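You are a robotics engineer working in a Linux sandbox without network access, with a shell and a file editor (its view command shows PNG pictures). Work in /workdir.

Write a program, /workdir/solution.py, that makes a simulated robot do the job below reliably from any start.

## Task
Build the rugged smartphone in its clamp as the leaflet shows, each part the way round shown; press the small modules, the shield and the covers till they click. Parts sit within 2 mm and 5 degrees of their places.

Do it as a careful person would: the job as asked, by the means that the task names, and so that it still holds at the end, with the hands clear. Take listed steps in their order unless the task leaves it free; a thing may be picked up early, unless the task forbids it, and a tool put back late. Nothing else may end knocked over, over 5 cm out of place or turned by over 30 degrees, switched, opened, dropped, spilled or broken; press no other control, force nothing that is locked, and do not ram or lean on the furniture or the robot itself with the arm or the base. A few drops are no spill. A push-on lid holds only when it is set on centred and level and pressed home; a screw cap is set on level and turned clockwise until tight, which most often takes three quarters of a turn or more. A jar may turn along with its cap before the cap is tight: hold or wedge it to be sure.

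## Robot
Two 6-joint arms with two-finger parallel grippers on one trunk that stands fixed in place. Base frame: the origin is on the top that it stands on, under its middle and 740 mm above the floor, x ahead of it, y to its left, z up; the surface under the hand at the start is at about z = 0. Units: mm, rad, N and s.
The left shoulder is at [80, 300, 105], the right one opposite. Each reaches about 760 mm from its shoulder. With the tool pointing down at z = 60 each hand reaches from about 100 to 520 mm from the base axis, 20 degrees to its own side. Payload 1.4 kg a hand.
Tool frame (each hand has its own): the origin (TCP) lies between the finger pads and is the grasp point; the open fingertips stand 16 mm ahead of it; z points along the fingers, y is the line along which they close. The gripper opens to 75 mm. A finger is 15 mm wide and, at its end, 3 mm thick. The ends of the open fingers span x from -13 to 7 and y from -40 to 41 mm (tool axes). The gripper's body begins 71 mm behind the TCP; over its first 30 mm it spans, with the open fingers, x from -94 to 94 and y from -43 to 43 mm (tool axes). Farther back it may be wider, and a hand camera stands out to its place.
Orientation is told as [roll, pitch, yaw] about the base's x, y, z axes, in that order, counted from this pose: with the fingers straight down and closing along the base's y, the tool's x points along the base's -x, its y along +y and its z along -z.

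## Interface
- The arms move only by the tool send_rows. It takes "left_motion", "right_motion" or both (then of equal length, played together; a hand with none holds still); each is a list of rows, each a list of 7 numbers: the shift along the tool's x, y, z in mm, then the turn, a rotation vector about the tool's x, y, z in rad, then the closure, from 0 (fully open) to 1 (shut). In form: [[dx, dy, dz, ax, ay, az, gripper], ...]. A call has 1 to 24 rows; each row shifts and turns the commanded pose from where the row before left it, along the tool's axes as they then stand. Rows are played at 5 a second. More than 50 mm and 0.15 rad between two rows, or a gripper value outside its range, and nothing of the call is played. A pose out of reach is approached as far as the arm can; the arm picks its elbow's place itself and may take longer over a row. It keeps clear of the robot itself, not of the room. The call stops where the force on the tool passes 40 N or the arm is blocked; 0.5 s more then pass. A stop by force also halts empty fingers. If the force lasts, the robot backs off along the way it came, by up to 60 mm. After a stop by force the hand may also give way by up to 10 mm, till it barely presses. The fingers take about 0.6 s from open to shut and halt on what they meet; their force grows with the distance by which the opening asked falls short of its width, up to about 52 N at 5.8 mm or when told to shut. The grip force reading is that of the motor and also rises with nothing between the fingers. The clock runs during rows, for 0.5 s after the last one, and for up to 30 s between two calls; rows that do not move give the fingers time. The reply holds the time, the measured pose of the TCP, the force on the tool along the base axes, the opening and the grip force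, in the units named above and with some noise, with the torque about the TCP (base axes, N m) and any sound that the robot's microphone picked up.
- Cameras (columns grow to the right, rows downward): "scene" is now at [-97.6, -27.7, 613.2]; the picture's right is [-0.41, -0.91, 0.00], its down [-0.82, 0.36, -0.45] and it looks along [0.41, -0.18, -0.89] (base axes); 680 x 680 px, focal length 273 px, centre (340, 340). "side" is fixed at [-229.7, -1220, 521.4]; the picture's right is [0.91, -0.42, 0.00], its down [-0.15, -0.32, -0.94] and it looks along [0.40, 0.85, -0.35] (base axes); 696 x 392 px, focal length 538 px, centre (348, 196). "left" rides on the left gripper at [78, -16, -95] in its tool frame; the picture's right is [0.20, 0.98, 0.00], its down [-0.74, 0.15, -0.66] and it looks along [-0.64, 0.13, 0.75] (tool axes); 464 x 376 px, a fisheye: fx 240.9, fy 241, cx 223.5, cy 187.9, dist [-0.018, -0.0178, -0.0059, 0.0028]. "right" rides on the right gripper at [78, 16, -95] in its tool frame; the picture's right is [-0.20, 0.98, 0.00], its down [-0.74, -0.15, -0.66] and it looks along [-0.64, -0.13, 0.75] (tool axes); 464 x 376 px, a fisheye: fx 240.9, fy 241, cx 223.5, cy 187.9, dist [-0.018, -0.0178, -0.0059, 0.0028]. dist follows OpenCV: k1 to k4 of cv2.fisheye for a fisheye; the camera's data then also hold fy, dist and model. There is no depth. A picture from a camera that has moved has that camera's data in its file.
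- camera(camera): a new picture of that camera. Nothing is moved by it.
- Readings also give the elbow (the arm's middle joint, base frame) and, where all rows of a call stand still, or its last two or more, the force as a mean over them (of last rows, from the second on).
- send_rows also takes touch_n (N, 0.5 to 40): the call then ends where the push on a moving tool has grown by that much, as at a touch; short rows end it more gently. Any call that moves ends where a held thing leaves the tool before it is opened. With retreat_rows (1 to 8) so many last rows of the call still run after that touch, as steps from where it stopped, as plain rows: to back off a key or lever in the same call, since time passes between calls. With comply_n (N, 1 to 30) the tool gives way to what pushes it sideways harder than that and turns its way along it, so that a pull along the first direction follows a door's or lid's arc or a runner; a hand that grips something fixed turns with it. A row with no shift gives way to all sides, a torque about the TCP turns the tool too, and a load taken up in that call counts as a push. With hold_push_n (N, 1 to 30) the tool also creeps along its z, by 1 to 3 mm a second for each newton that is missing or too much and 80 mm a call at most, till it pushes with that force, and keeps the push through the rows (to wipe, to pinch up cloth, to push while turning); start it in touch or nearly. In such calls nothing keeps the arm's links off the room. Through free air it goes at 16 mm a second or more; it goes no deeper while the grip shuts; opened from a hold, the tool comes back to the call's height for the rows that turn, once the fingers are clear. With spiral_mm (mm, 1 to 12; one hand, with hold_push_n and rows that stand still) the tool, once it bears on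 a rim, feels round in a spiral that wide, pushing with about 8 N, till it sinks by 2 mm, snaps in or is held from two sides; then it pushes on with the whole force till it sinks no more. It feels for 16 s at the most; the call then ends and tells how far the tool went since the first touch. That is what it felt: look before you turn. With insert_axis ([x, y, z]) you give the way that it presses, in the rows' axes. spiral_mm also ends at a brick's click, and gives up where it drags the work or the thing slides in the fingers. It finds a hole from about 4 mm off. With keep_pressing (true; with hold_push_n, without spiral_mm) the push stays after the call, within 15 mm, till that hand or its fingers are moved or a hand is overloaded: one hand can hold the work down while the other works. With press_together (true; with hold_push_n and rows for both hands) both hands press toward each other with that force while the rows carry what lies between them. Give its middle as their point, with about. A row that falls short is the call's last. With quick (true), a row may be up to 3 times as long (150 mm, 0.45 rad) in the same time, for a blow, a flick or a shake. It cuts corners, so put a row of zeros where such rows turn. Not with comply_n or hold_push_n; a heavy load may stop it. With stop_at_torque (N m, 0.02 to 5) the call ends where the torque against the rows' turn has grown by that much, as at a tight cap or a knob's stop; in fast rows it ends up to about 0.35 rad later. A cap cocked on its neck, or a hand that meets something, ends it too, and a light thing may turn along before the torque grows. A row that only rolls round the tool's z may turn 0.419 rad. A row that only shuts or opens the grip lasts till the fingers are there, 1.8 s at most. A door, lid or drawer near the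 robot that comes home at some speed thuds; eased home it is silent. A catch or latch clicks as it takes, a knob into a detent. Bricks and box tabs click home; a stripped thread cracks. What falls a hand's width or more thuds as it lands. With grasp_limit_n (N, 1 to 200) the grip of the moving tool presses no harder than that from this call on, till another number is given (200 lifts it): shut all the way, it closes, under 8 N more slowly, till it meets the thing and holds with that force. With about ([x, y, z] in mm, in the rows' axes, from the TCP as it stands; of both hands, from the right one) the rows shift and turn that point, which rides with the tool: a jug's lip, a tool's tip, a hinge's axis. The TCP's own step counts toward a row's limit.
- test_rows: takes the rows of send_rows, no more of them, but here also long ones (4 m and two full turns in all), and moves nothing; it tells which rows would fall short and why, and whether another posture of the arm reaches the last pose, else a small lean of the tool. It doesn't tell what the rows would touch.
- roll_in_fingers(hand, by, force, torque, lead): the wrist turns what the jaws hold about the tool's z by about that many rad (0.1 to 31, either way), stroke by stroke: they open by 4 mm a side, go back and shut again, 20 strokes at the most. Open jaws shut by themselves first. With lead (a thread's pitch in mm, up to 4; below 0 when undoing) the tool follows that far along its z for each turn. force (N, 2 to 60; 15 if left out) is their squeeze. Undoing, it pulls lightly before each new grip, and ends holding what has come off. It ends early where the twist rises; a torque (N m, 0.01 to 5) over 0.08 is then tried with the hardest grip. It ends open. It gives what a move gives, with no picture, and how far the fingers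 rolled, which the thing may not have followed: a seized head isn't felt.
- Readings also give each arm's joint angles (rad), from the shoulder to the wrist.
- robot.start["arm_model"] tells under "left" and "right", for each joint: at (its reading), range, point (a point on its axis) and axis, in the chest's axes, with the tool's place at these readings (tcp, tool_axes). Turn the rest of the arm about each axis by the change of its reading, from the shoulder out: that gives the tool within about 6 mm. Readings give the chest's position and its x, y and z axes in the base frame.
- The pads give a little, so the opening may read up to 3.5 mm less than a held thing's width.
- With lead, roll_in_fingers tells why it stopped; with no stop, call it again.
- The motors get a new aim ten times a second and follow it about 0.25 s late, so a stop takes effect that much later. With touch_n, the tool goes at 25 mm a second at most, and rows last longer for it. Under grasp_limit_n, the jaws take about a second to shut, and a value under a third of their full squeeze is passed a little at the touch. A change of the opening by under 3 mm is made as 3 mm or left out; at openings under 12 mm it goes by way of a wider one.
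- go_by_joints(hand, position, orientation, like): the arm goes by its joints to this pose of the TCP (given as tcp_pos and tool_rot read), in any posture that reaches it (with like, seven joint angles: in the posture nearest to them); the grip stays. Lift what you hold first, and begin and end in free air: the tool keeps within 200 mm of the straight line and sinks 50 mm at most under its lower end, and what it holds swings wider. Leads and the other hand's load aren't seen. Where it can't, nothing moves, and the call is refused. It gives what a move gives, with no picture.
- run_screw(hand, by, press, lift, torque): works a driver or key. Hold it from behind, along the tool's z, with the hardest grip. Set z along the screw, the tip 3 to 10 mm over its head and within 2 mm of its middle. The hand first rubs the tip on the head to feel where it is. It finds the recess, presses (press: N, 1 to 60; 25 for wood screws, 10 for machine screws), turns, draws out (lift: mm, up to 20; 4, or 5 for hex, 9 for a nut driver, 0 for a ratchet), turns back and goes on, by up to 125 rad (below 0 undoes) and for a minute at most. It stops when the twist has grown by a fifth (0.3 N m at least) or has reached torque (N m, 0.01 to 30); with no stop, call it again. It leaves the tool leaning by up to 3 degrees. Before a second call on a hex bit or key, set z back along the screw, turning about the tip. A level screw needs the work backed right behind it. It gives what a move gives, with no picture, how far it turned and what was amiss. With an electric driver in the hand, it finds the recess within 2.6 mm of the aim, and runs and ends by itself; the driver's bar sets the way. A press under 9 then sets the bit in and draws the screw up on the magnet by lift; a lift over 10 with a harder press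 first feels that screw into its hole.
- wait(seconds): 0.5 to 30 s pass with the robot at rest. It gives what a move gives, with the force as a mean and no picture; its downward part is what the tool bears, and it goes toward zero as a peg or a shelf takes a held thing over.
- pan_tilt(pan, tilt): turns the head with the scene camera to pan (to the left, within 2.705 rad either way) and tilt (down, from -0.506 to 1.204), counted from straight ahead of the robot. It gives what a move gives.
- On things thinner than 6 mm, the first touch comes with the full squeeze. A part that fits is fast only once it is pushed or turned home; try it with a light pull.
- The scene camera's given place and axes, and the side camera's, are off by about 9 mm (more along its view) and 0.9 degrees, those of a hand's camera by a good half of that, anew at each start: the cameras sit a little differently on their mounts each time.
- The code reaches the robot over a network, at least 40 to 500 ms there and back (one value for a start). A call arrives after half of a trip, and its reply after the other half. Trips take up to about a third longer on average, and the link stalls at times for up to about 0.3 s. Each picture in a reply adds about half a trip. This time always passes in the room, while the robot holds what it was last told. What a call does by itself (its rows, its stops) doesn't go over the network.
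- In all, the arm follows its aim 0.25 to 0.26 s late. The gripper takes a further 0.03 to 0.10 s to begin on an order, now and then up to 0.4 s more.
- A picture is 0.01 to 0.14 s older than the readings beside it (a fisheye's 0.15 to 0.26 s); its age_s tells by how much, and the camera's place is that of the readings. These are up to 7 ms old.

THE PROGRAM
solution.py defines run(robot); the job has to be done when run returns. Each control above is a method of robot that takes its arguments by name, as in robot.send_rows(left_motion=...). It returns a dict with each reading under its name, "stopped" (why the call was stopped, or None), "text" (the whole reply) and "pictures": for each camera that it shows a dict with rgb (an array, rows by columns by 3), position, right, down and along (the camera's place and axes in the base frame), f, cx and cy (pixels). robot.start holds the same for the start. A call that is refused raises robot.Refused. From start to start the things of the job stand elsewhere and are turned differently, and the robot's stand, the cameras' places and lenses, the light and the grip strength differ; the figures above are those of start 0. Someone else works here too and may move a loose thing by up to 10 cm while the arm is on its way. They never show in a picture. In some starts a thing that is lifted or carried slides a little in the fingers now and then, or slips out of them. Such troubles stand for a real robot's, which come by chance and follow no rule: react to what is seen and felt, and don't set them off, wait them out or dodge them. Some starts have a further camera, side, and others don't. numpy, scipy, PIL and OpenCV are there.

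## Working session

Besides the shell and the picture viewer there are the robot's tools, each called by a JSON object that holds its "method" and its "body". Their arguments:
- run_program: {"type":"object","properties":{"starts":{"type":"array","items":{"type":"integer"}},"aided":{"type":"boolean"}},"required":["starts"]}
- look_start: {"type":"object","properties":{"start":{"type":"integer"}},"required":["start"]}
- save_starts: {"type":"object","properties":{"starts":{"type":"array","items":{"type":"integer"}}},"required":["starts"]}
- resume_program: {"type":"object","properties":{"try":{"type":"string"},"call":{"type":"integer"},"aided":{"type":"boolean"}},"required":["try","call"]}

Start 0 reads:
t: 0.0
left_tcp_pos: [397.7, 297.1, 113.5]
left_tool_rot: [-0.003, 0.019, -0.002]
left_contact_force: [-0.1, -0.3, 0.1]
left_torque: [0.01, -0.03, 0.01]
left_finger_gap: 75.1
left_grip_force: 0.1
left_joint angles: [0.007, 0.449, 0.0, 1.323, 1.389, 1.567, 0.005]
left_elbow: [195.1, 299.1, 343.0]
right_tcp_pos: [398.4, -297.0, 120.2]
right_tool_rot: [0.007, 0.028, 0.014]
right_contact_force: [0.2, 0.2, 0.0]
right_torque: [0.02, -0.03, 0.01]
right_finger_gap: 75.1
right_grip_force: 0.0
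right_joint angles: [0.007, 0.461, 0.0, 1.279, 1.429, 1.564, -0.007]
right_elbow: [197.0, -299.1, 341.2]
chest position: [0.1, -0.2, 105.2]
chest axes: [[1.0, 0.0, 0.0], [0.0, 1.0, 0.0], [0.0, 0.0, 1.0]]
head pan, tilt: [-0.417, 1.107]
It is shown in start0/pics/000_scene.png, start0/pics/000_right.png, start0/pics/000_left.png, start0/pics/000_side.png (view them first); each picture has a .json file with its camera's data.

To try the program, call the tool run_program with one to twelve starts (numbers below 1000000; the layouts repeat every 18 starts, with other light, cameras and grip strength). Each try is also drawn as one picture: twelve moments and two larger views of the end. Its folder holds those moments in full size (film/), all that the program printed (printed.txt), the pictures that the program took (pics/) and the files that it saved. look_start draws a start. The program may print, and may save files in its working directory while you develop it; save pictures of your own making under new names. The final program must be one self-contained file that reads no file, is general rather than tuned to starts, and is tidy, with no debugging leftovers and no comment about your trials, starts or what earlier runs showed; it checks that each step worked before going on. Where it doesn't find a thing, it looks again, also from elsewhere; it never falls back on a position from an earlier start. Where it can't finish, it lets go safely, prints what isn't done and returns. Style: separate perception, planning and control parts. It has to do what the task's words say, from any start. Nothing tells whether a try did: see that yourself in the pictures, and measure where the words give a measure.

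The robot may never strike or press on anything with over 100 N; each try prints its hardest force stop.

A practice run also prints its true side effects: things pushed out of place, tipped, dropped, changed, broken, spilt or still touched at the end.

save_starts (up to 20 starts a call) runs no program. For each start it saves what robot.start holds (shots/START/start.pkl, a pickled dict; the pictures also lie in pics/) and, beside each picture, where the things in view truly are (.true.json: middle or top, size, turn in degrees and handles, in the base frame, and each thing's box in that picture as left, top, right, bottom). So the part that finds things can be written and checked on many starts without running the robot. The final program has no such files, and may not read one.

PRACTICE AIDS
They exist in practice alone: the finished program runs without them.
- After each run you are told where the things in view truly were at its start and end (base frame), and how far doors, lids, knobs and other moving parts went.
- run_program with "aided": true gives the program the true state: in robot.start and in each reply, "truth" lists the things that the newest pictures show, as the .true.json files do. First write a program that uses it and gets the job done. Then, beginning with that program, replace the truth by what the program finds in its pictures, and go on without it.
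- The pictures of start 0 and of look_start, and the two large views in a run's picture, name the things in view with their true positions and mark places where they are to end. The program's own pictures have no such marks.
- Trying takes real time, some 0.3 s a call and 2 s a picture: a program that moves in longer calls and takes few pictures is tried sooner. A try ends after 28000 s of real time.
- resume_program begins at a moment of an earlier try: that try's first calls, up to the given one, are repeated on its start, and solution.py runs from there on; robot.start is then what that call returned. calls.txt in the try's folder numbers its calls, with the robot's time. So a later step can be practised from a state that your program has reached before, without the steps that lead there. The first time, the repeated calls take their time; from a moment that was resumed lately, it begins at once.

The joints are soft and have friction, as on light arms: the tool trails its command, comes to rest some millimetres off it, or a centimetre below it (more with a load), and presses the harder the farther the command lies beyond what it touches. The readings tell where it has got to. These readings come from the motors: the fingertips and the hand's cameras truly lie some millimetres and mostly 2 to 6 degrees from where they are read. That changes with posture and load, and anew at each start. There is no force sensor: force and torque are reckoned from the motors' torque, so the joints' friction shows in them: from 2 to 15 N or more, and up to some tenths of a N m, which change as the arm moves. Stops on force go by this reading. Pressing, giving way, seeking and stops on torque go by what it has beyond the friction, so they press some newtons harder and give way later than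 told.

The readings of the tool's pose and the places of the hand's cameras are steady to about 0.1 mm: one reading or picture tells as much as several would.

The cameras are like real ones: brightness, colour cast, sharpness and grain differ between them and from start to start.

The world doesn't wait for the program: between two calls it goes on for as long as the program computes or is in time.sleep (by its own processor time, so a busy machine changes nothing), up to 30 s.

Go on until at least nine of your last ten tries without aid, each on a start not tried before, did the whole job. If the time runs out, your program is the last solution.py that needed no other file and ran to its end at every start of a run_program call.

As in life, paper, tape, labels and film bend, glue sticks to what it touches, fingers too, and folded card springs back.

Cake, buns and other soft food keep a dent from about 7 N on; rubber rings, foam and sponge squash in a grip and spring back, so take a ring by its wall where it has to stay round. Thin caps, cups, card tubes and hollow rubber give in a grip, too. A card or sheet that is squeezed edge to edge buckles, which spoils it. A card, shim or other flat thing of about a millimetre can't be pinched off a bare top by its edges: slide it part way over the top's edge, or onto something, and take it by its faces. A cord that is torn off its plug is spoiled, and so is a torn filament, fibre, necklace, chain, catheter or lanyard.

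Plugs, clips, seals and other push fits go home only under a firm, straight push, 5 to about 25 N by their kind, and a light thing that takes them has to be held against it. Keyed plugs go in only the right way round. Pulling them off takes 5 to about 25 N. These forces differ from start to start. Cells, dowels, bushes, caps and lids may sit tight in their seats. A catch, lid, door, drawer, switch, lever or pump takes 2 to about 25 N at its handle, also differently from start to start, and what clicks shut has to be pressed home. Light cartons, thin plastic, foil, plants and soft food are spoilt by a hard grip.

```bash
cd /workdir; ls -laR . | head -50; cat start0/pics/*.json; nproc; free -g; python3 -c "import cv2, numpy, scipy; print(cv2.__version__, numpy.__version__, scipy.__version__)"
```

```text
.:
total 16
drwxr-xr-x  4 agent agent 4096 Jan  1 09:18 .
drwxr-xr-x 22 root  root  4096 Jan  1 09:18 ..
drwxr-xr-x  2 agent agent 4096 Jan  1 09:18 pics
drwxr-xr-x  3 agent agent 4096 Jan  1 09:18 start0

./pics:
total 8
drwxr-xr-x 2 agent agent 4096 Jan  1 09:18 .
drwxr-xr-x 4 agent agent 4096 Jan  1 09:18 ..

./start0:
total 12
drwxr-xr-x 3 agent agent 4096 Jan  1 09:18 .
drwxr-xr-x 4 agent agent 4096 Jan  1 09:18 ..
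drwxr-xr-x 2 agent agent 4096 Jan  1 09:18 pics

./start0/pics:
total 1332
drwxr-xr-x 2 agent agent   4096 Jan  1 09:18 .
drwxr-xr-x 3 agent agent   4096 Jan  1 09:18 ..
-rw-r--r-- 1 agent agent    272 Jan  1  1970 000_left.json
-rw-r--r-- 1 agent agent 188931 Jan  1  1970 000_left.png
-rw-r--r-- 1 agent agent    274 Jan  1  1970 000_right.json
-rw-r--r-- 1 agent agent 250331 Jan  1  1970 000_right.png
-rw-r--r-- 1 agent agent    196 Jan  1  1970 000_scene.json
-rw-r--r-- 1 agent agent 550865 Jan  1  1970 000_scene.png
-rw-r--r-- 1 agent agent    197 Jan  1  1970 000_side.json
-rw-r--r-- 1 agent agent 337976 Jan  1  1970 000_side.png
{"position": [322.1, 280.8, 210.2], "right": [-0.2005, 0.9798, 0.0015], "down": [0.7517, 0.1528, 0.6415], "along": [0.6284, 0.1298, -0.7671], "f": 240.9, "cx": 223.5, "cy": 187.9, "fy": 241.0, "dist": [-0.018, -0.0178, -0.0059, 0.0028], "model": "fisheye", "age_s": 0.212}{"position": [322.4, -283.1, 218.2], "right": [0.1911, 0.9816, 0.0012], "down": [0.7585, -0.1484, 0.6345], "along": [0.6231, -0.1204, -0.7729], "f": 240.9, "cx": 223.5, "cy": 187.9, "fy": 241.0, "dist": [-0.018, -0.0178, -0.0059, 0.0028], "model": "fisheye", "age_s": 0.178}{"position": [-97.6, -27.7, 613.2], "right": [-0.4054, -0.9141, 0.0], "down": [-0.8177, 0.3627, -0.4471], "along": [0.4087, -0.1813, -0.8945], "f": 272.9, "cx": 340.0, "cy": 340.0, "age_s": 0.048}{"position": [-229.7, -1220.0, 521.4], "right": [0.9057, -0.424, 0.0], "down": [-0.1485, -0.3172, -0.9367], "along": [0.3972, 0.8483, -0.3503], "f": 538.5, "cx": 348.0, "cy": 196.0, "age_s": 0.065}2
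               total        used        free      shared  buff/cache   available
Mem:               3           0           3           0           0           3
Swap:              0           0           0
4.12.0 2.3.5 1.16.1
```

View /workdir/start0/pics/000_scene.png

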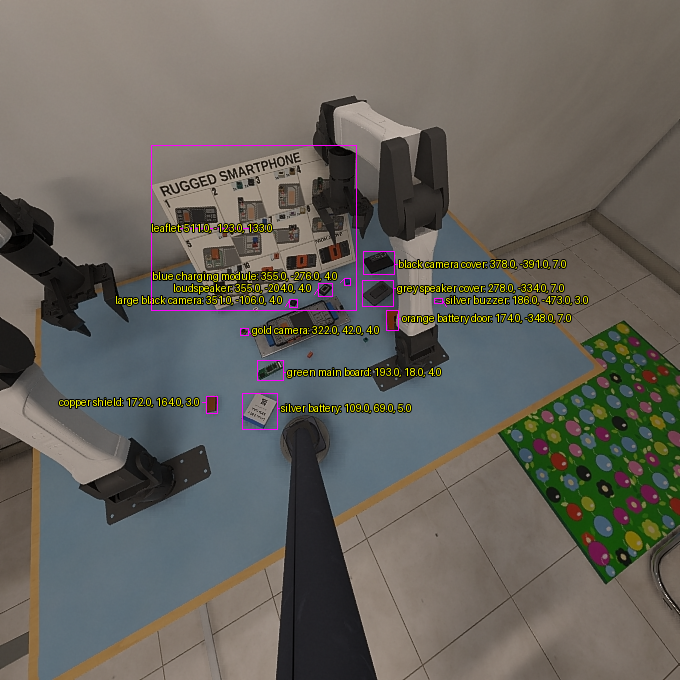

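View /workdir/start0/pics/000_right.png

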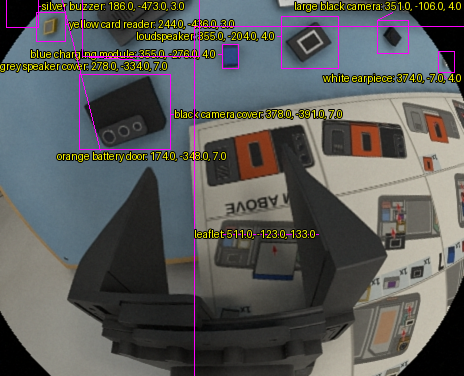

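View /workdir/start0/pics/000_left.png

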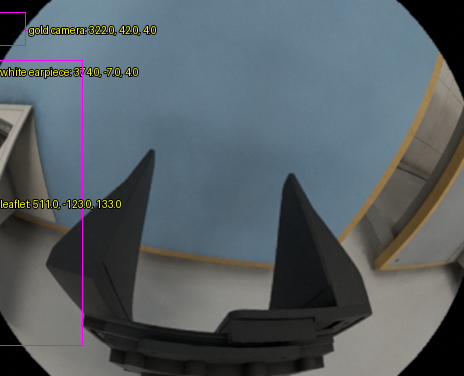

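View /workdir/start0/pics/000_side.png

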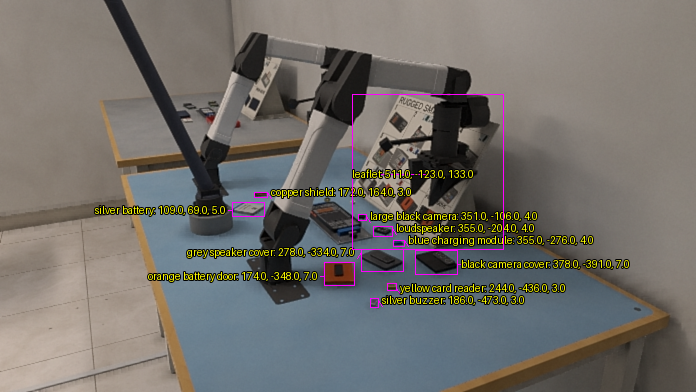

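{"method": "save_starts", "body": {"starts": [0,1,2,3,4,5,6,7,8,9,10,11,12,13,14,15,16,17]}}

```text
shots/0: start.pkl, pics/000_scene.true.json, pics/000_right.true.json, pics/000_left.true.json, pics/000_side.true.json
shots/1: start.pkl, pics/000_scene.true.json, pics/000_right.true.json, pics/000_left.true.json, pics/000_side.true.json
shots/2: start.pkl, pics/000_scene.true.json, pics/000_right.true.json, pics/000_left.true.json, pics/000_side.true.json
shots/3: start.pkl, pics/000_scene.true.json, pics/000_right.true.json, pics/000_left.true.json, pics/000_side.true.json
shots/4: start.pkl, pics/000_scene.true.json, pics/000_right.true.json, pics/000_left.true.json, pics/000_side.true.json
shots/5: start.pkl, pics/000_scene.true.json, pics/000_right.true.json, pics/000_left.true.json, pics/000_side.true.json
shots/6: start.pkl, pics/000_scene.true.json, pics/000_right.true.json, pics/000_left.true.json, pics/000_side.true.json
shots/7: start.pkl, pics/000_scene.true.json, pics/000_right.true.json, pics/000_left.true.json, pics/000_side.true.json
shots/8: start.pkl, pics/000_scene.true.json, pics/000_right.true.json, pics/000_left.true.json, pics/000_side.true.json
shots/9: start.pkl, pics/000_scene.true.json, pics/000_right.true.json, pics/000_left.true.json, pics/000_side.true.json
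shots/10: start.pkl, pics/000_scene.true.json, pics/000_right.true.json, pics/000_left.true.json, pics/000_side.true.json
shots/11: start.pkl, pics/000_scene.true.json, pics/000_right.true.json, pics/000_left.true.json, pics/000_side.true.json
shots/12: start.pkl, pics/000_scene.true.json, pics/000_right.true.json, pics/000_left.true.json, pics/000_side.true.json
shots/13: start.pkl, pics/000_scene.true.json, pics/000_right.true.json, pics/000_left.true.json, pics/000_side.true.json
shots/14: start.pkl, pics/000_scene.true.json, pics/000_right.true.json, pics/000_left.true.json, pics/000_side.true.json
shots/15: start.pkl, pics/000_scene.true.json, pics/000_right.true.json, pics/000_left.true.json, pics/000_side.true.json
shots/16: start.pkl, pics/000_scene.true.json, pics/000_right.true.json, pics/000_left.true.json, pics/000_side.true.json
shots/17: start.pkl, pics/000_scene.true.json, pics/000_right.true.json, pics/000_left.true.json, pics/000_side.true.json
```

```bash
cd /workdir; ls shots/0 shots/0/pics; cat shots/0/pics/000_scene.true.json; echo; python3 -c "
import pickle
s=pickle.load(open('shots/0/start.pkl','rb'))
for k,v in s.items():
    if k=='pictures':
        for c,p in v.items(): print(c,{a:(b if a!='rgb' else b.shape) for a,b in p.items()})
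    else: print(k,v)
"
```

```text
shots/0:
pics
start.pkl

shots/0/pics:
000_left.json
000_left.png
000_left.true.json
000_right.json
000_right.png
000_right.true.json
000_scene.json
000_scene.png
000_scene.true.json
000_side.json
000_side.png
000_side.true.json
{"time_s": 0.0, "things": [{"name": "green main board", "centre": [193.0, 18.0, 4.0], "size": [24.0, 62.0, 7.0], "yaw": 5.0, "tilt": 0, "foot_top_z": [0.0, 7.0], "box": [257, 360, 283, 380]}, {"name": "silver battery", "centre": [109.0, 69.0, 5.0], "size": [54.0, 64.0, 9.0], "yaw": 41.0, "tilt": 0, "foot_top_z": [0.0, 9.0], "box": [242, 393, 277, 429]}, {"name": "large black camera", "centre": [351.0, -106.0, 4.0], "size": [16.0, 16.0, 9.0], "yaw": -136.0, "tilt": 0, "foot_top_z": [0.0, 9.0], "box": [289, 299, 297, 307]}, {"name": "gold camera", "centre": [322.0, 42.0, 4.0], "size": [13.0, 13.0, 9.0], "yaw": 40.0, "tilt": 0, "foot_top_z": [0.0, 9.0], "box": [240, 328, 248, 335]}, {"name": "white earpiece", "centre": [374.0, -7.0, 4.0], "size": [12.0, 9.0, 7.0], "yaw": -77.0, "tilt": 0, "foot_top_z": [0.0, 7.0]}, {"name": "loudspeaker", "centre": [355.0, -204.0, 4.0], "size": [36.0, 24.0, 8.0], "yaw": -64.0, "tilt": 0, "foot_top_z": [0.0, 8.0], "box": [318, 283, 332, 296]}, {"name": "blue charging module", "centre": [355.0, -276.0, 4.0], "size": [13.0, 22.0, 7.0], "yaw": -103.0, "tilt": 0, "foot_top_z": [0.0, 7.0], "box": [344, 278, 350, 285]}, {"name": "yellow card reader", "centre": [244.0, -436.0, 3.0], "size": [16.0, 16.0, 7.0], "yaw": -24.0, "tilt": 0, "foot_top_z": [0.0, 7.0]}, {"name": "silver buzzer", "centre": [186.0, -473.0, 3.0], "size": [20.0, 10.0, 7.0], "yaw": 51.0, "tilt": 0, "foot_top_z": [0.0, 7.0], "box": [434, 298, 442, 303]}, {"name": "black camera cover", "centre": [378.0, -391.0, 7.0], "size":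 [56.0, 78.0, 14.0], "yaw": 180.0, "tilt": 0, "foot_top_z": [0.0, 14.0], "box": [363, 251, 394, 274]}, {"name": "grey speaker cover", "centre": [278.0, -334.0, 7.0], "size": [50.0, 78.0, 14.0], "yaw": -164.0, "tilt": 0, "foot_top_z": [0.0, 14.0], "box": [362, 280, 393, 306]}, {"name": "orange battery door", "centre": [174.0, -348.0, 7.0], "size": [58.0, 78.0, 14.0], "yaw": 157.0, "tilt": 0, "foot_top_z": [0.0, 14.0], "box": [386, 310, 398, 330]}, {"name": "copper shield", "centre": [172.0, 164.0, 3.0], "size": [21.0, 35.0, 6.0], "yaw": 75.0, "tilt": 0, "foot_top_z": [0.0, 6.0], "box": [206, 396, 217, 413]}, {"name": "leaflet", "centre": [511.0, -123.0, 133.0], "size": [420.0, 193.0, 265.0], "yaw": -91.0, "tilt": 0, "foot_top_z": [0.0, 265.0], "box": [151, 145, 356, 310]}]}
stopped None
text t: 0.0
left_tcp_pos: [397.7, 297.1, 113.5]
left_tool_rot: [-0.003, 0.019, -0.002]
left_contact_force: [-0.1, -0.3, 0.1]
left_torque: [0.01, -0.03, 0.01]
left_finger_gap: 75.1
left_grip_force: 0.1
left_joint angles: [0.007, 0.449, 0.0, 1.323, 1.389, 1.567, 0.005]
left_elbow: [195.1, 299.1, 343.0]
right_tcp_pos: [398.4, -297.0, 120.2]
right_tool_rot: [0.007, 0.028, 0.014]
right_contact_force: [0.2, 0.2, 0.0]
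right_torque: [0.02, -0.03, 0.01]
right_finger_gap: 75.1
right_grip_force: 0.0
right_joint angles: [0.007, 0.461, 0.0, 1.279, 1.429, 1.564, -0.007]
right_elbow: [197.0, -299.1, 341.2]
chest position: [0.1, -0.2, 105.2]
chest axes: [[1.0, 0.0, 0.0], [0.0, 1.0, 0.0], [0.0, 0.0, 1.0]]
head pan, tilt: [-0.417, 1.107]
t 0.0
left_tcp_pos [397.7, 297.1, 113.5]
left_tool_rot [-0.003, 0.019, -0.002]
left_contact_force [-0.1, -0.3, 0.1]
left_torque [0.01, -0.03, 0.01]
left_finger_gap 75.1
left_grip_force 0.1
left_joint angles [0.007, 0.449, 0.0, 1.323, 1.389, 1.567, 0.005]
left_elbow [195.1, 299.1, 343.0]
right_tcp_pos [398.4, -297.0, 120.2]
right_tool_rot [0.007, 0.028, 0.014]
right_contact_force [0.2, 0.2, 0.0]
right_torque [0.02, -0.03, 0.01]
right_finger_gap 75.1
right_grip_force 0.0
right_joint angles [0.007, 0.461, 0.0, 1.279, 1.429, 1.564, -0.007]
right_elbow [197.0, -299.1, 341.2]
chest position [0.1, -0.2, 105.2]
chest axes [[1.0, 0.0, 0.0], [0.0, 1.0, 0.0], [0.0, 0.0, 1.0]]
head pan, tilt [-0.417, 1.107]
scene {'position': array([-97.6, -27.7, 613.2]), 'right': array([-0.4054, -0.9141,  0.    ]), 'down': array([-0.8177,  0.3627, -0.4471]), 'along': array([ 0.4087, -0.1813, -0.8945]), 'f': 272.9, 'cx': 340.0, 'cy': 340.0, 'age_s': 0.048, 'rgb': (680, 680, 3)}
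right {'position': array([ 322.4, -283.1,  218.2]), 'right': array([0.1911, 0.9816, 0.0012]), 'down': array([ 0.7585, -0.1484,  0.6345]), 'along': array([ 0.6231, -0.1204, -0.7729]), 'f': 240.9, 'cx': 223.5, 'cy': 187.9, 'fy': 241.0, 'dist': array([-0.018 , -0.0178, -0.0059,  0.0028]), 'model': 'fisheye', 'age_s': 0.178, 'rgb': (376, 464, 3)}
left {'position': array([322.1, 280.8, 210.2]), 'right': array([-0.2005,  0.9798,  0.0015]), 'down': array([0.7517, 0.1528, 0.6415]), 'along': array([ 0.6284,  0.1298, -0.7671]), 'f': 240.9, 'cx': 223.5, 'cy': 187.9, 'fy': 241.0, 'dist': array([-0.018 , -0.0178, -0.0059,  0.0028]), 'model': 'fisheye', 'age_s': 0.212, 'rgb': (376, 464, 3)}
side {'position': array([ -229.7, -1220. ,   521.4]), 'right': array([ 0.9057, -0.424 ,  0.    ]), 'down': array([-0.1485, -0.3172, -0.9367]), 'along': array([ 0.3972,  0.8483, -0.3503]), 'f': 538.5, 'cx': 348.0, 'cy': 196.0, 'age_s': 0.065, 'rgb': (392, 696, 3)}
arm_model {'left': {'at': [0.00663, 0.4489, 0.0, 1.32244, 1.39015, 1.56783, 0.00541], 'range': [[-2.58309, 3.01942], [-1.53589, 2.05949], [0.0, 0.0], [0.03491, 3.05433], [-1.53589, 1.53589], [0.03491, 3.10669], [-2.05949, 2.05949]], 'point': [[60.0, 300.0, -40.9], [80.0, 299.8, 0.0], [80.0, 299.8, 0.0], [194.6, 299.1, 237.9], [446.6, 297.4, 247.9], [484.6, 297.2, 173.1], [444.4, 297.3, 138.6]], 'axis': [[0.0, 0.0, -1.0], [0.0067, 1.0, 0.0], [0.0, 0.0, 0.0], [0.0067, 1.0, 0.0], [0.0067, 1.0, 0.0], [0.9998, -0.0067, -0.0199], [0.0199, 0.0029, 0.9998]], 'slides': [False, False, False, False, False, False, False], 'tcp': [397.8, 297.0, 8.5], 'tool_axes': [[-0.9998, 0.0013, 0.0199], [0.0012, 1.0, -0.0029], [-0.0199, -0.0029, -0.9998]]}, 'right': {'at': [0.00663, 0.46112, 0.0, 1.27915, 1.42977, 1.56434, -0.00663], 'range': [[-2.58309, 3.01942],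 [-1.53589, 2.05949], [0.0, 0.0], [0.03491, 3.05433], [-1.53589, 1.53589], [0.03491, 3.10669], [-2.05949, 2.05949]], 'point': [[60.0, -300.0, -40.9], [80.0, -299.8, 0.0], [80.0, -299.8, 0.0], [197.5, -299.1, 236.5], [449.1, -297.4, 254.3], [486.4, -297.2, 179.2], [445.9, -297.2, 145.0]], 'axis': [[0.0, 0.0, 1.0], [-0.0067, 1.0, 0.0], [0.0, 0.0, 0.0], [-0.0067, 1.0, 0.0], [-0.0067, 1.0, 0.0], [-0.9996, -0.0067, 0.0285], [-0.0285, 0.0063, -0.9996]], 'slides': [False, False, False, False, False, False, False], 'tcp': [398.2, -297.0, 15.3], 'tool_axes': [[-0.9995, -0.0133, 0.0285], [-0.0131, 0.9999, 0.0067], [-0.0285, 0.0063, -0.9996]]}}
```

```bash
cd /workdir; mkdir -p dev/v; cat > dev/sheet.py <<'E'
import cv2, numpy as np, sys
ims=[]
for s in range(18):
    im=cv2.imread(f'shots/{s}/pics/000_scene.png')
    im=cv2.resize(im[100:520,100:560],(460,420))
    cv2.putText(im,str(s),(5,25),0,0.8,(0,255,255),2)
    ims.append(im)
for k in range(2):
    cv2.imwrite(f'dev/v/sheet{k}.png',np.vstack([np.hstack(ims[k*9+r*3:k*9+r*3+3]) for r in range(3)]))
im=cv2.imread('shots/0/pics/000_scene.png')
cv2.imwrite('dev/v/z0.png',cv2.resize(im[130:440,140:460],None,fx=4,fy=4,interpolation=cv2.INTER_CUBIC))
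E
python3 dev/sheet.py; ls shots/*/pics/*.png | wc -l; pip list 2>/dev/null
```

```text
72
```

View /workdir/dev/v/z0.png

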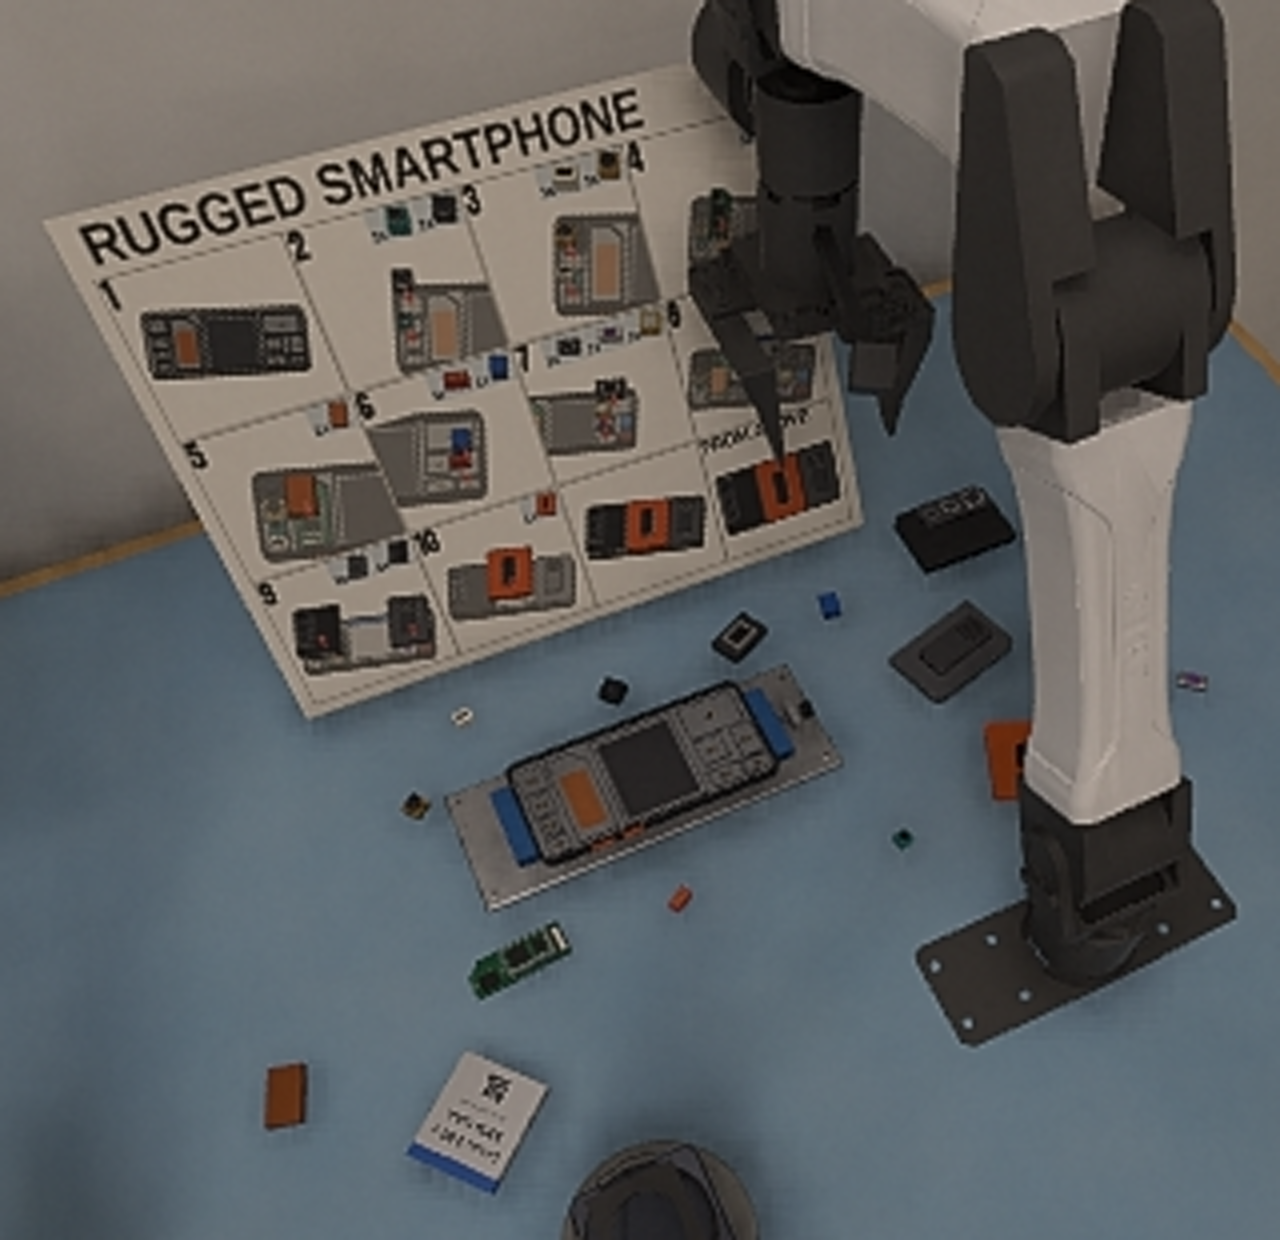

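View /workdir/dev/v/sheet0.png

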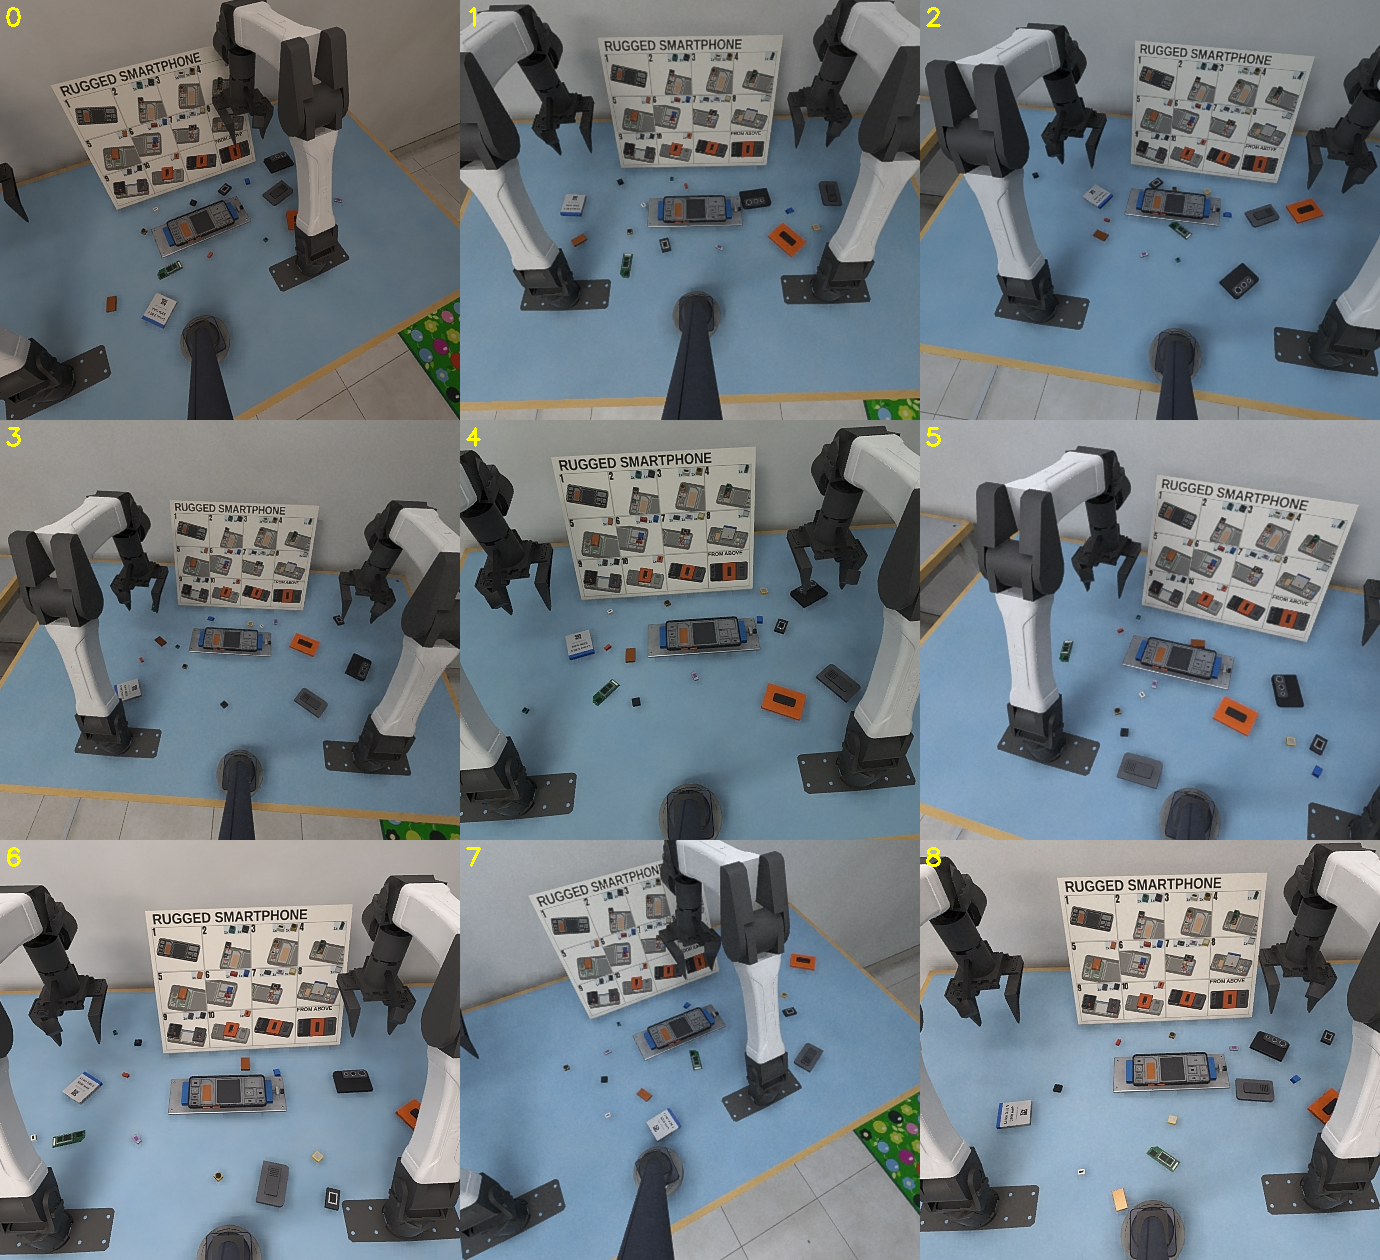

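View /workdir/dev/v/sheet1.png

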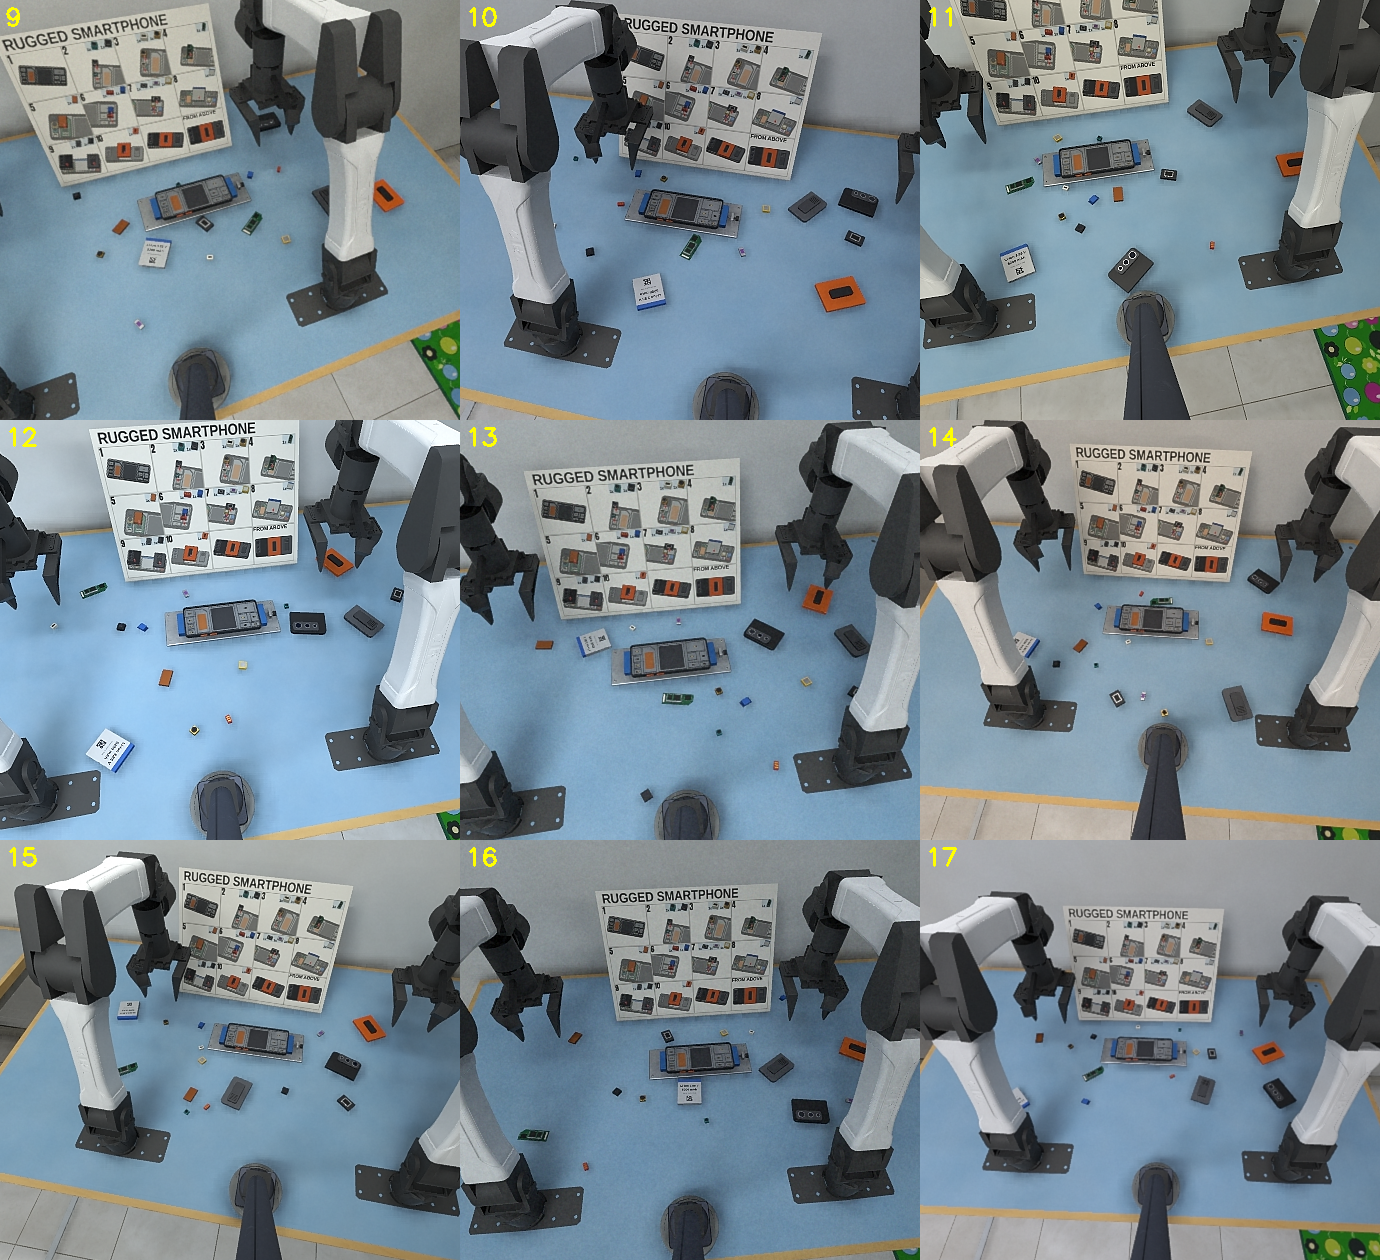

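{"method": "look_start", "body": {"start": 4}}

```text
t: 0.0
left_tcp_pos: [396.4, 297.0, 117.0]
left_tool_rot: [-0.003, 0.027, 0.0]
left_contact_force: [-0.2, -0.6, 0.3]
left_torque: [0.03, 0.0, -0.04]
left_finger_gap: 75.0
left_grip_force: 0.0
left_joint angles: [0.007, 0.452, 0.0, 1.306, 1.412, 1.567, 0.007]
left_elbow: [195.0, 299.0, 343.1]
right_tcp_pos: [396.7, -297.3, 123.9]
right_tool_rot: [0.002, 0.031, -0.007]
right_contact_force: [1.1, -0.1, 0.7]
right_torque: [0.03, 0.02, 0.03]
right_finger_gap: 75.0
right_grip_force: 0.2
right_joint angles: [0.005, 0.459, 0.0, 1.267, 1.447, 1.569, 0.012]
right_elbow: [197.0, -299.1, 342.1]
chest position: [0.0, 0.1, 105.1]
chest axes: [[1.0, 0.0, 0.0], [0.0, 1.0, 0.0], [0.0, 0.0, 1.0]]
head pan, tilt: [-0.077, 1.005]
pictures: runs/002_start4/pics/000_scene.png, runs/002_start4/pics/000_right.png, runs/002_start4/pics/000_left.png, runs/002_start4/pics/000_side.png
```

View /workdir/runs/002_start4/pics/000_scene.png

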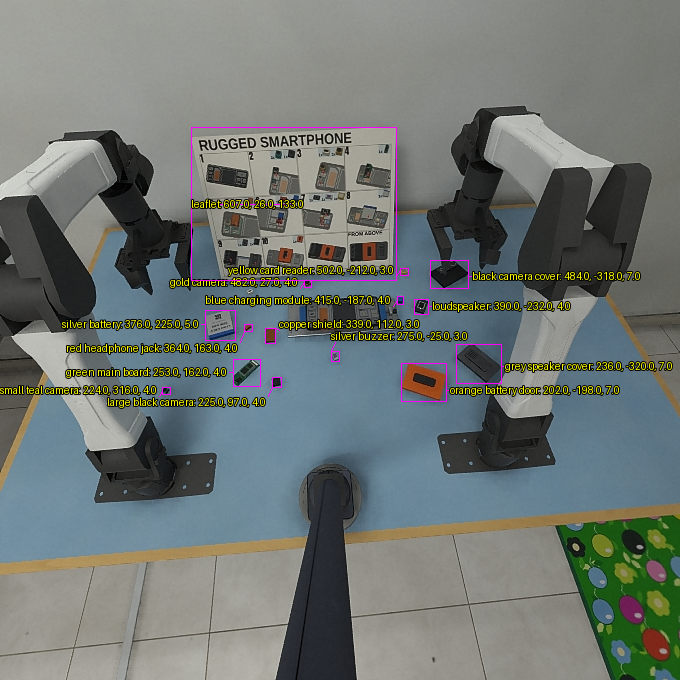

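View /workdir/dev/v/z0.png

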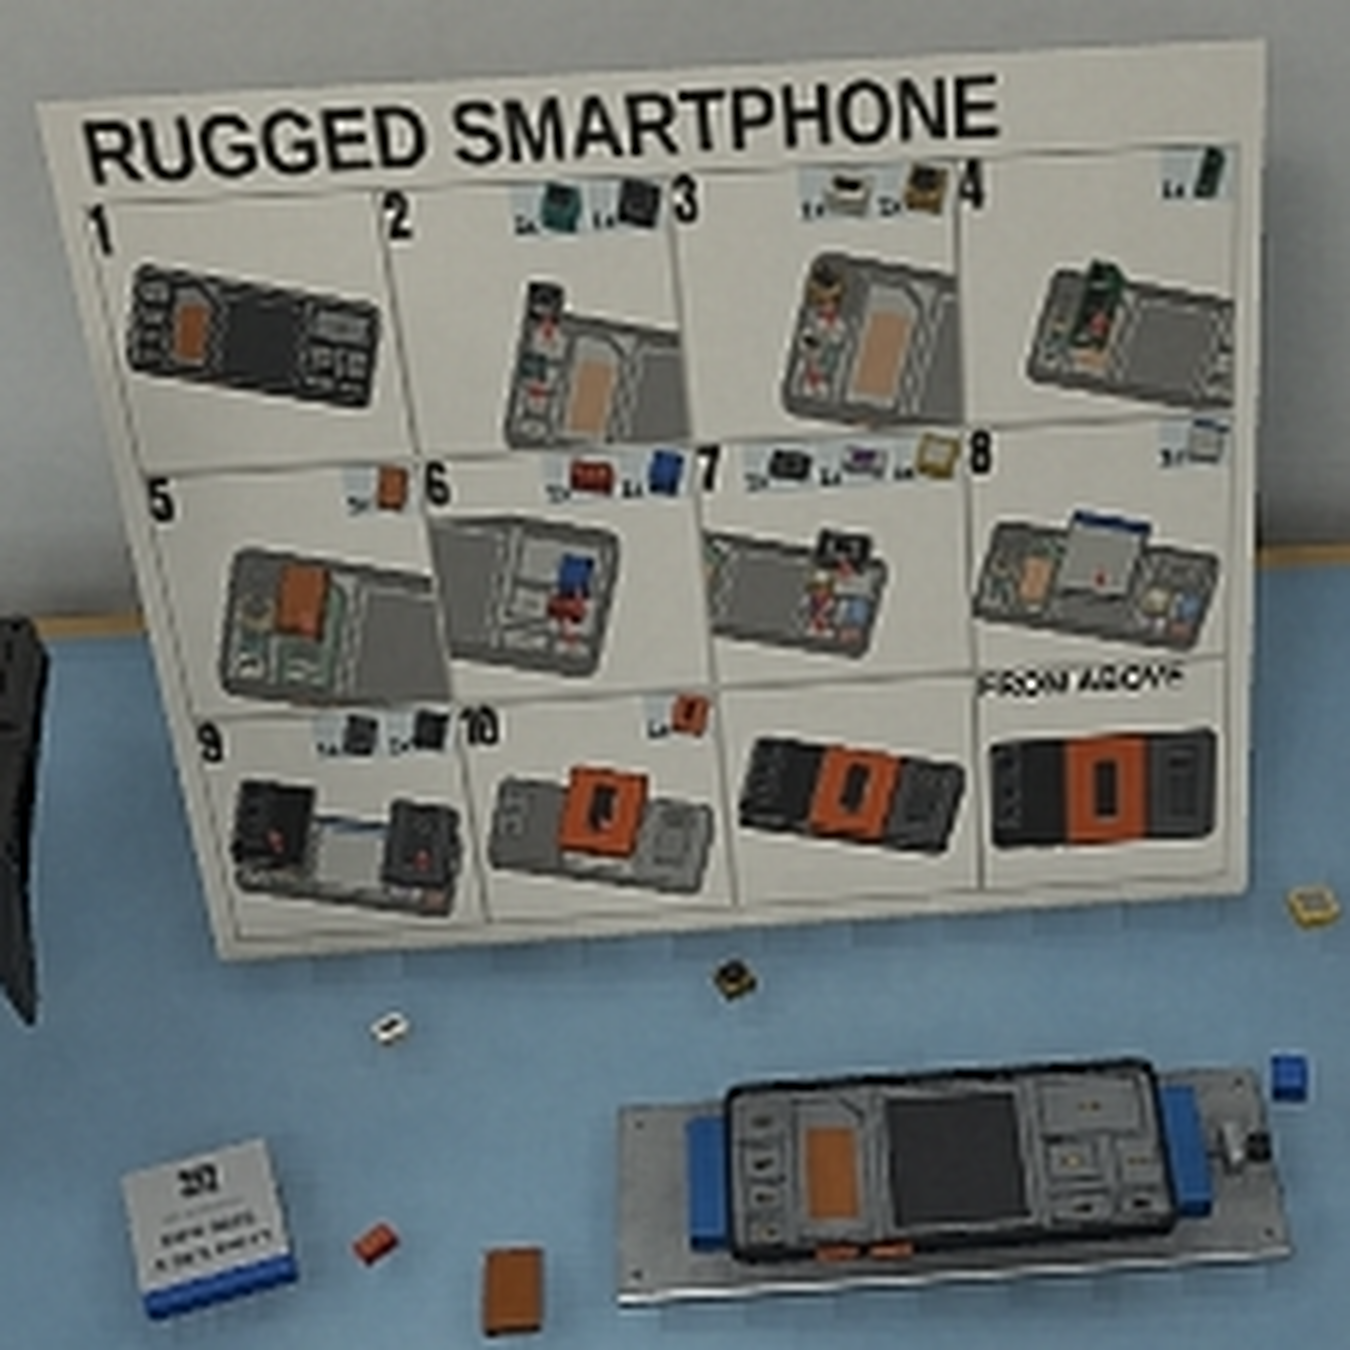

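```bash
cd /workdir; cat > dev/xlib.py <<'E'
import numpy as np, cv2, pickle, os, time
from scipy.spatial.transform import Rotation as Rot
R0=np.diag([-1.,1.,-1.])
def rpy2R(r): return Rot.from_euler('xyz',r).as_matrix()@R0
def R2rpy(R): return Rot.from_matrix(R@R0).as_euler('xyz')
def rv(R): return Rot.from_matrix(R).as_rotvec()
def ex(v): return Rot.from_rotvec(v).as_matrix()
def Rz(a): return ex([0,0,a])
LOG=[]
class X:
    def __init__(s,robot):
        s.r=robot; s.last=robot.start; s.g={'left':0.,'right':0.}
        s.cmd={h:s.pose(h) for h in ('left','right')}
        s.pics=[]
    def pose(s,h): return np.array(s.last[h+'_tcp_pos']),rpy2R(s.last[h+'_tool_rot'])
    def rows(s,p0,R0_,p1,R1,g,step=40,ast=0.12):
        w=rv(R0_.T@R1); n=int(max(1,np.ceil(np.linalg.norm(p1-p0)/step),np.ceil(np.linalg.norm(w)/ast)))
        out=[];R=R0_
        for i in range(n):
            out.append(list(map(float,R.T@(p1-p0)/n))+list(map(float,w/n))+[float(g)]); R=R@ex(w/n)
        return out
    def send(s,h,rows,**k):
        for i in range(0,len(rows),24):
            s.last=s.r.send_rows(**{h+'_motion':rows[i:i+24]},**k)
            LOG.append((h,rows[i:i+24],k,{a:b for a,b in s.last.items() if a!='pictures'}))
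            if s.last['stopped']: print('STOPPED',s.last['stopped']); break
        return s.last
    def goto(s,h,p,R,g=None,step=40,**k):
        if g is not None: s.g[h]=g
        p0,R0_=s.cmd[h]; p=np.array(p,float)
        s.send(h,s.rows(p0,R0_,p,R,s.g[h],step),**k); s.cmd[h]=(p,R)
        s.show(h)
    def show(s,h):
        L=s.last; q,Rm=s.pose(h); p,R=s.cmd[h]
        print(h,'t',L['t'],'cmd',p.round(1),'err',(q-p).round(1),'rerr',np.degrees(rv(Rm@R.T)).round(1),'F',L[h+'_contact_force'],'gap',L[h+'_finger_gap'],L[h+'_grip_force'],list(L.get('pictures',{})))
    def cam(s,c,tag=''):
        r=s.r.camera(camera=c); s.pics.append((tag,c,r,{a:b for a,b in s.last.items() if a!='pictures'})); return r
    def dump(s):
        pickle.dump((s.pics,LOG),open('dump.pkl','wb'))
E
cat > dev/e1.py <<'E'
def run(robot):
    print(os.getcwd(), os.listdir('.'), os.path.exists('/workdir/dev/xlib.py'), os.cpu_count())
    t=time.process_time(); a=np.random.rand(1000,1000); b=a@a; print('matmul',time.process_time()-t)
    x=X(robot); h='right'
    x.send(h,[[0,0,0,0,0,0,0]]*2); x.show(h); print(x.last['text']); print(x.last.keys())
    x.send(h,[[0,0,0,0,0,0,0]]*2); x.show(h)
    x.send(h,[[0,0,0,0,0,0,0]]*2); x.show(h)
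    x.goto(h,[380,-200,150],rpy2R([0,0,0]))
    x.goto(h,[400,-30,120],rpy2R([0,0,0]))
    r=x.cam(h); print(r['text']); print(r.keys())
    x.goto(h,[400,-30,70],rpy2R([0,0,0]))
    x.cam(h)
    x.goto(h,[380,-30,70],rpy2R([0,0.5,0]))
    x.cam(h)
    x.goto(h,[380,30,70],rpy2R([0,0.5,0]))
    x.cam(h)
    x.goto(h,[380,-80,70],rpy2R([0,0.5,0]))
    x.cam(h)
    x.goto(h,[380,-30,120],rpy2R([0,0,0]))
    x.cam('scene')
    x.dump()
E
cat dev/xlib.py dev/e1.py > solution.py
```

```text
(no output)
```

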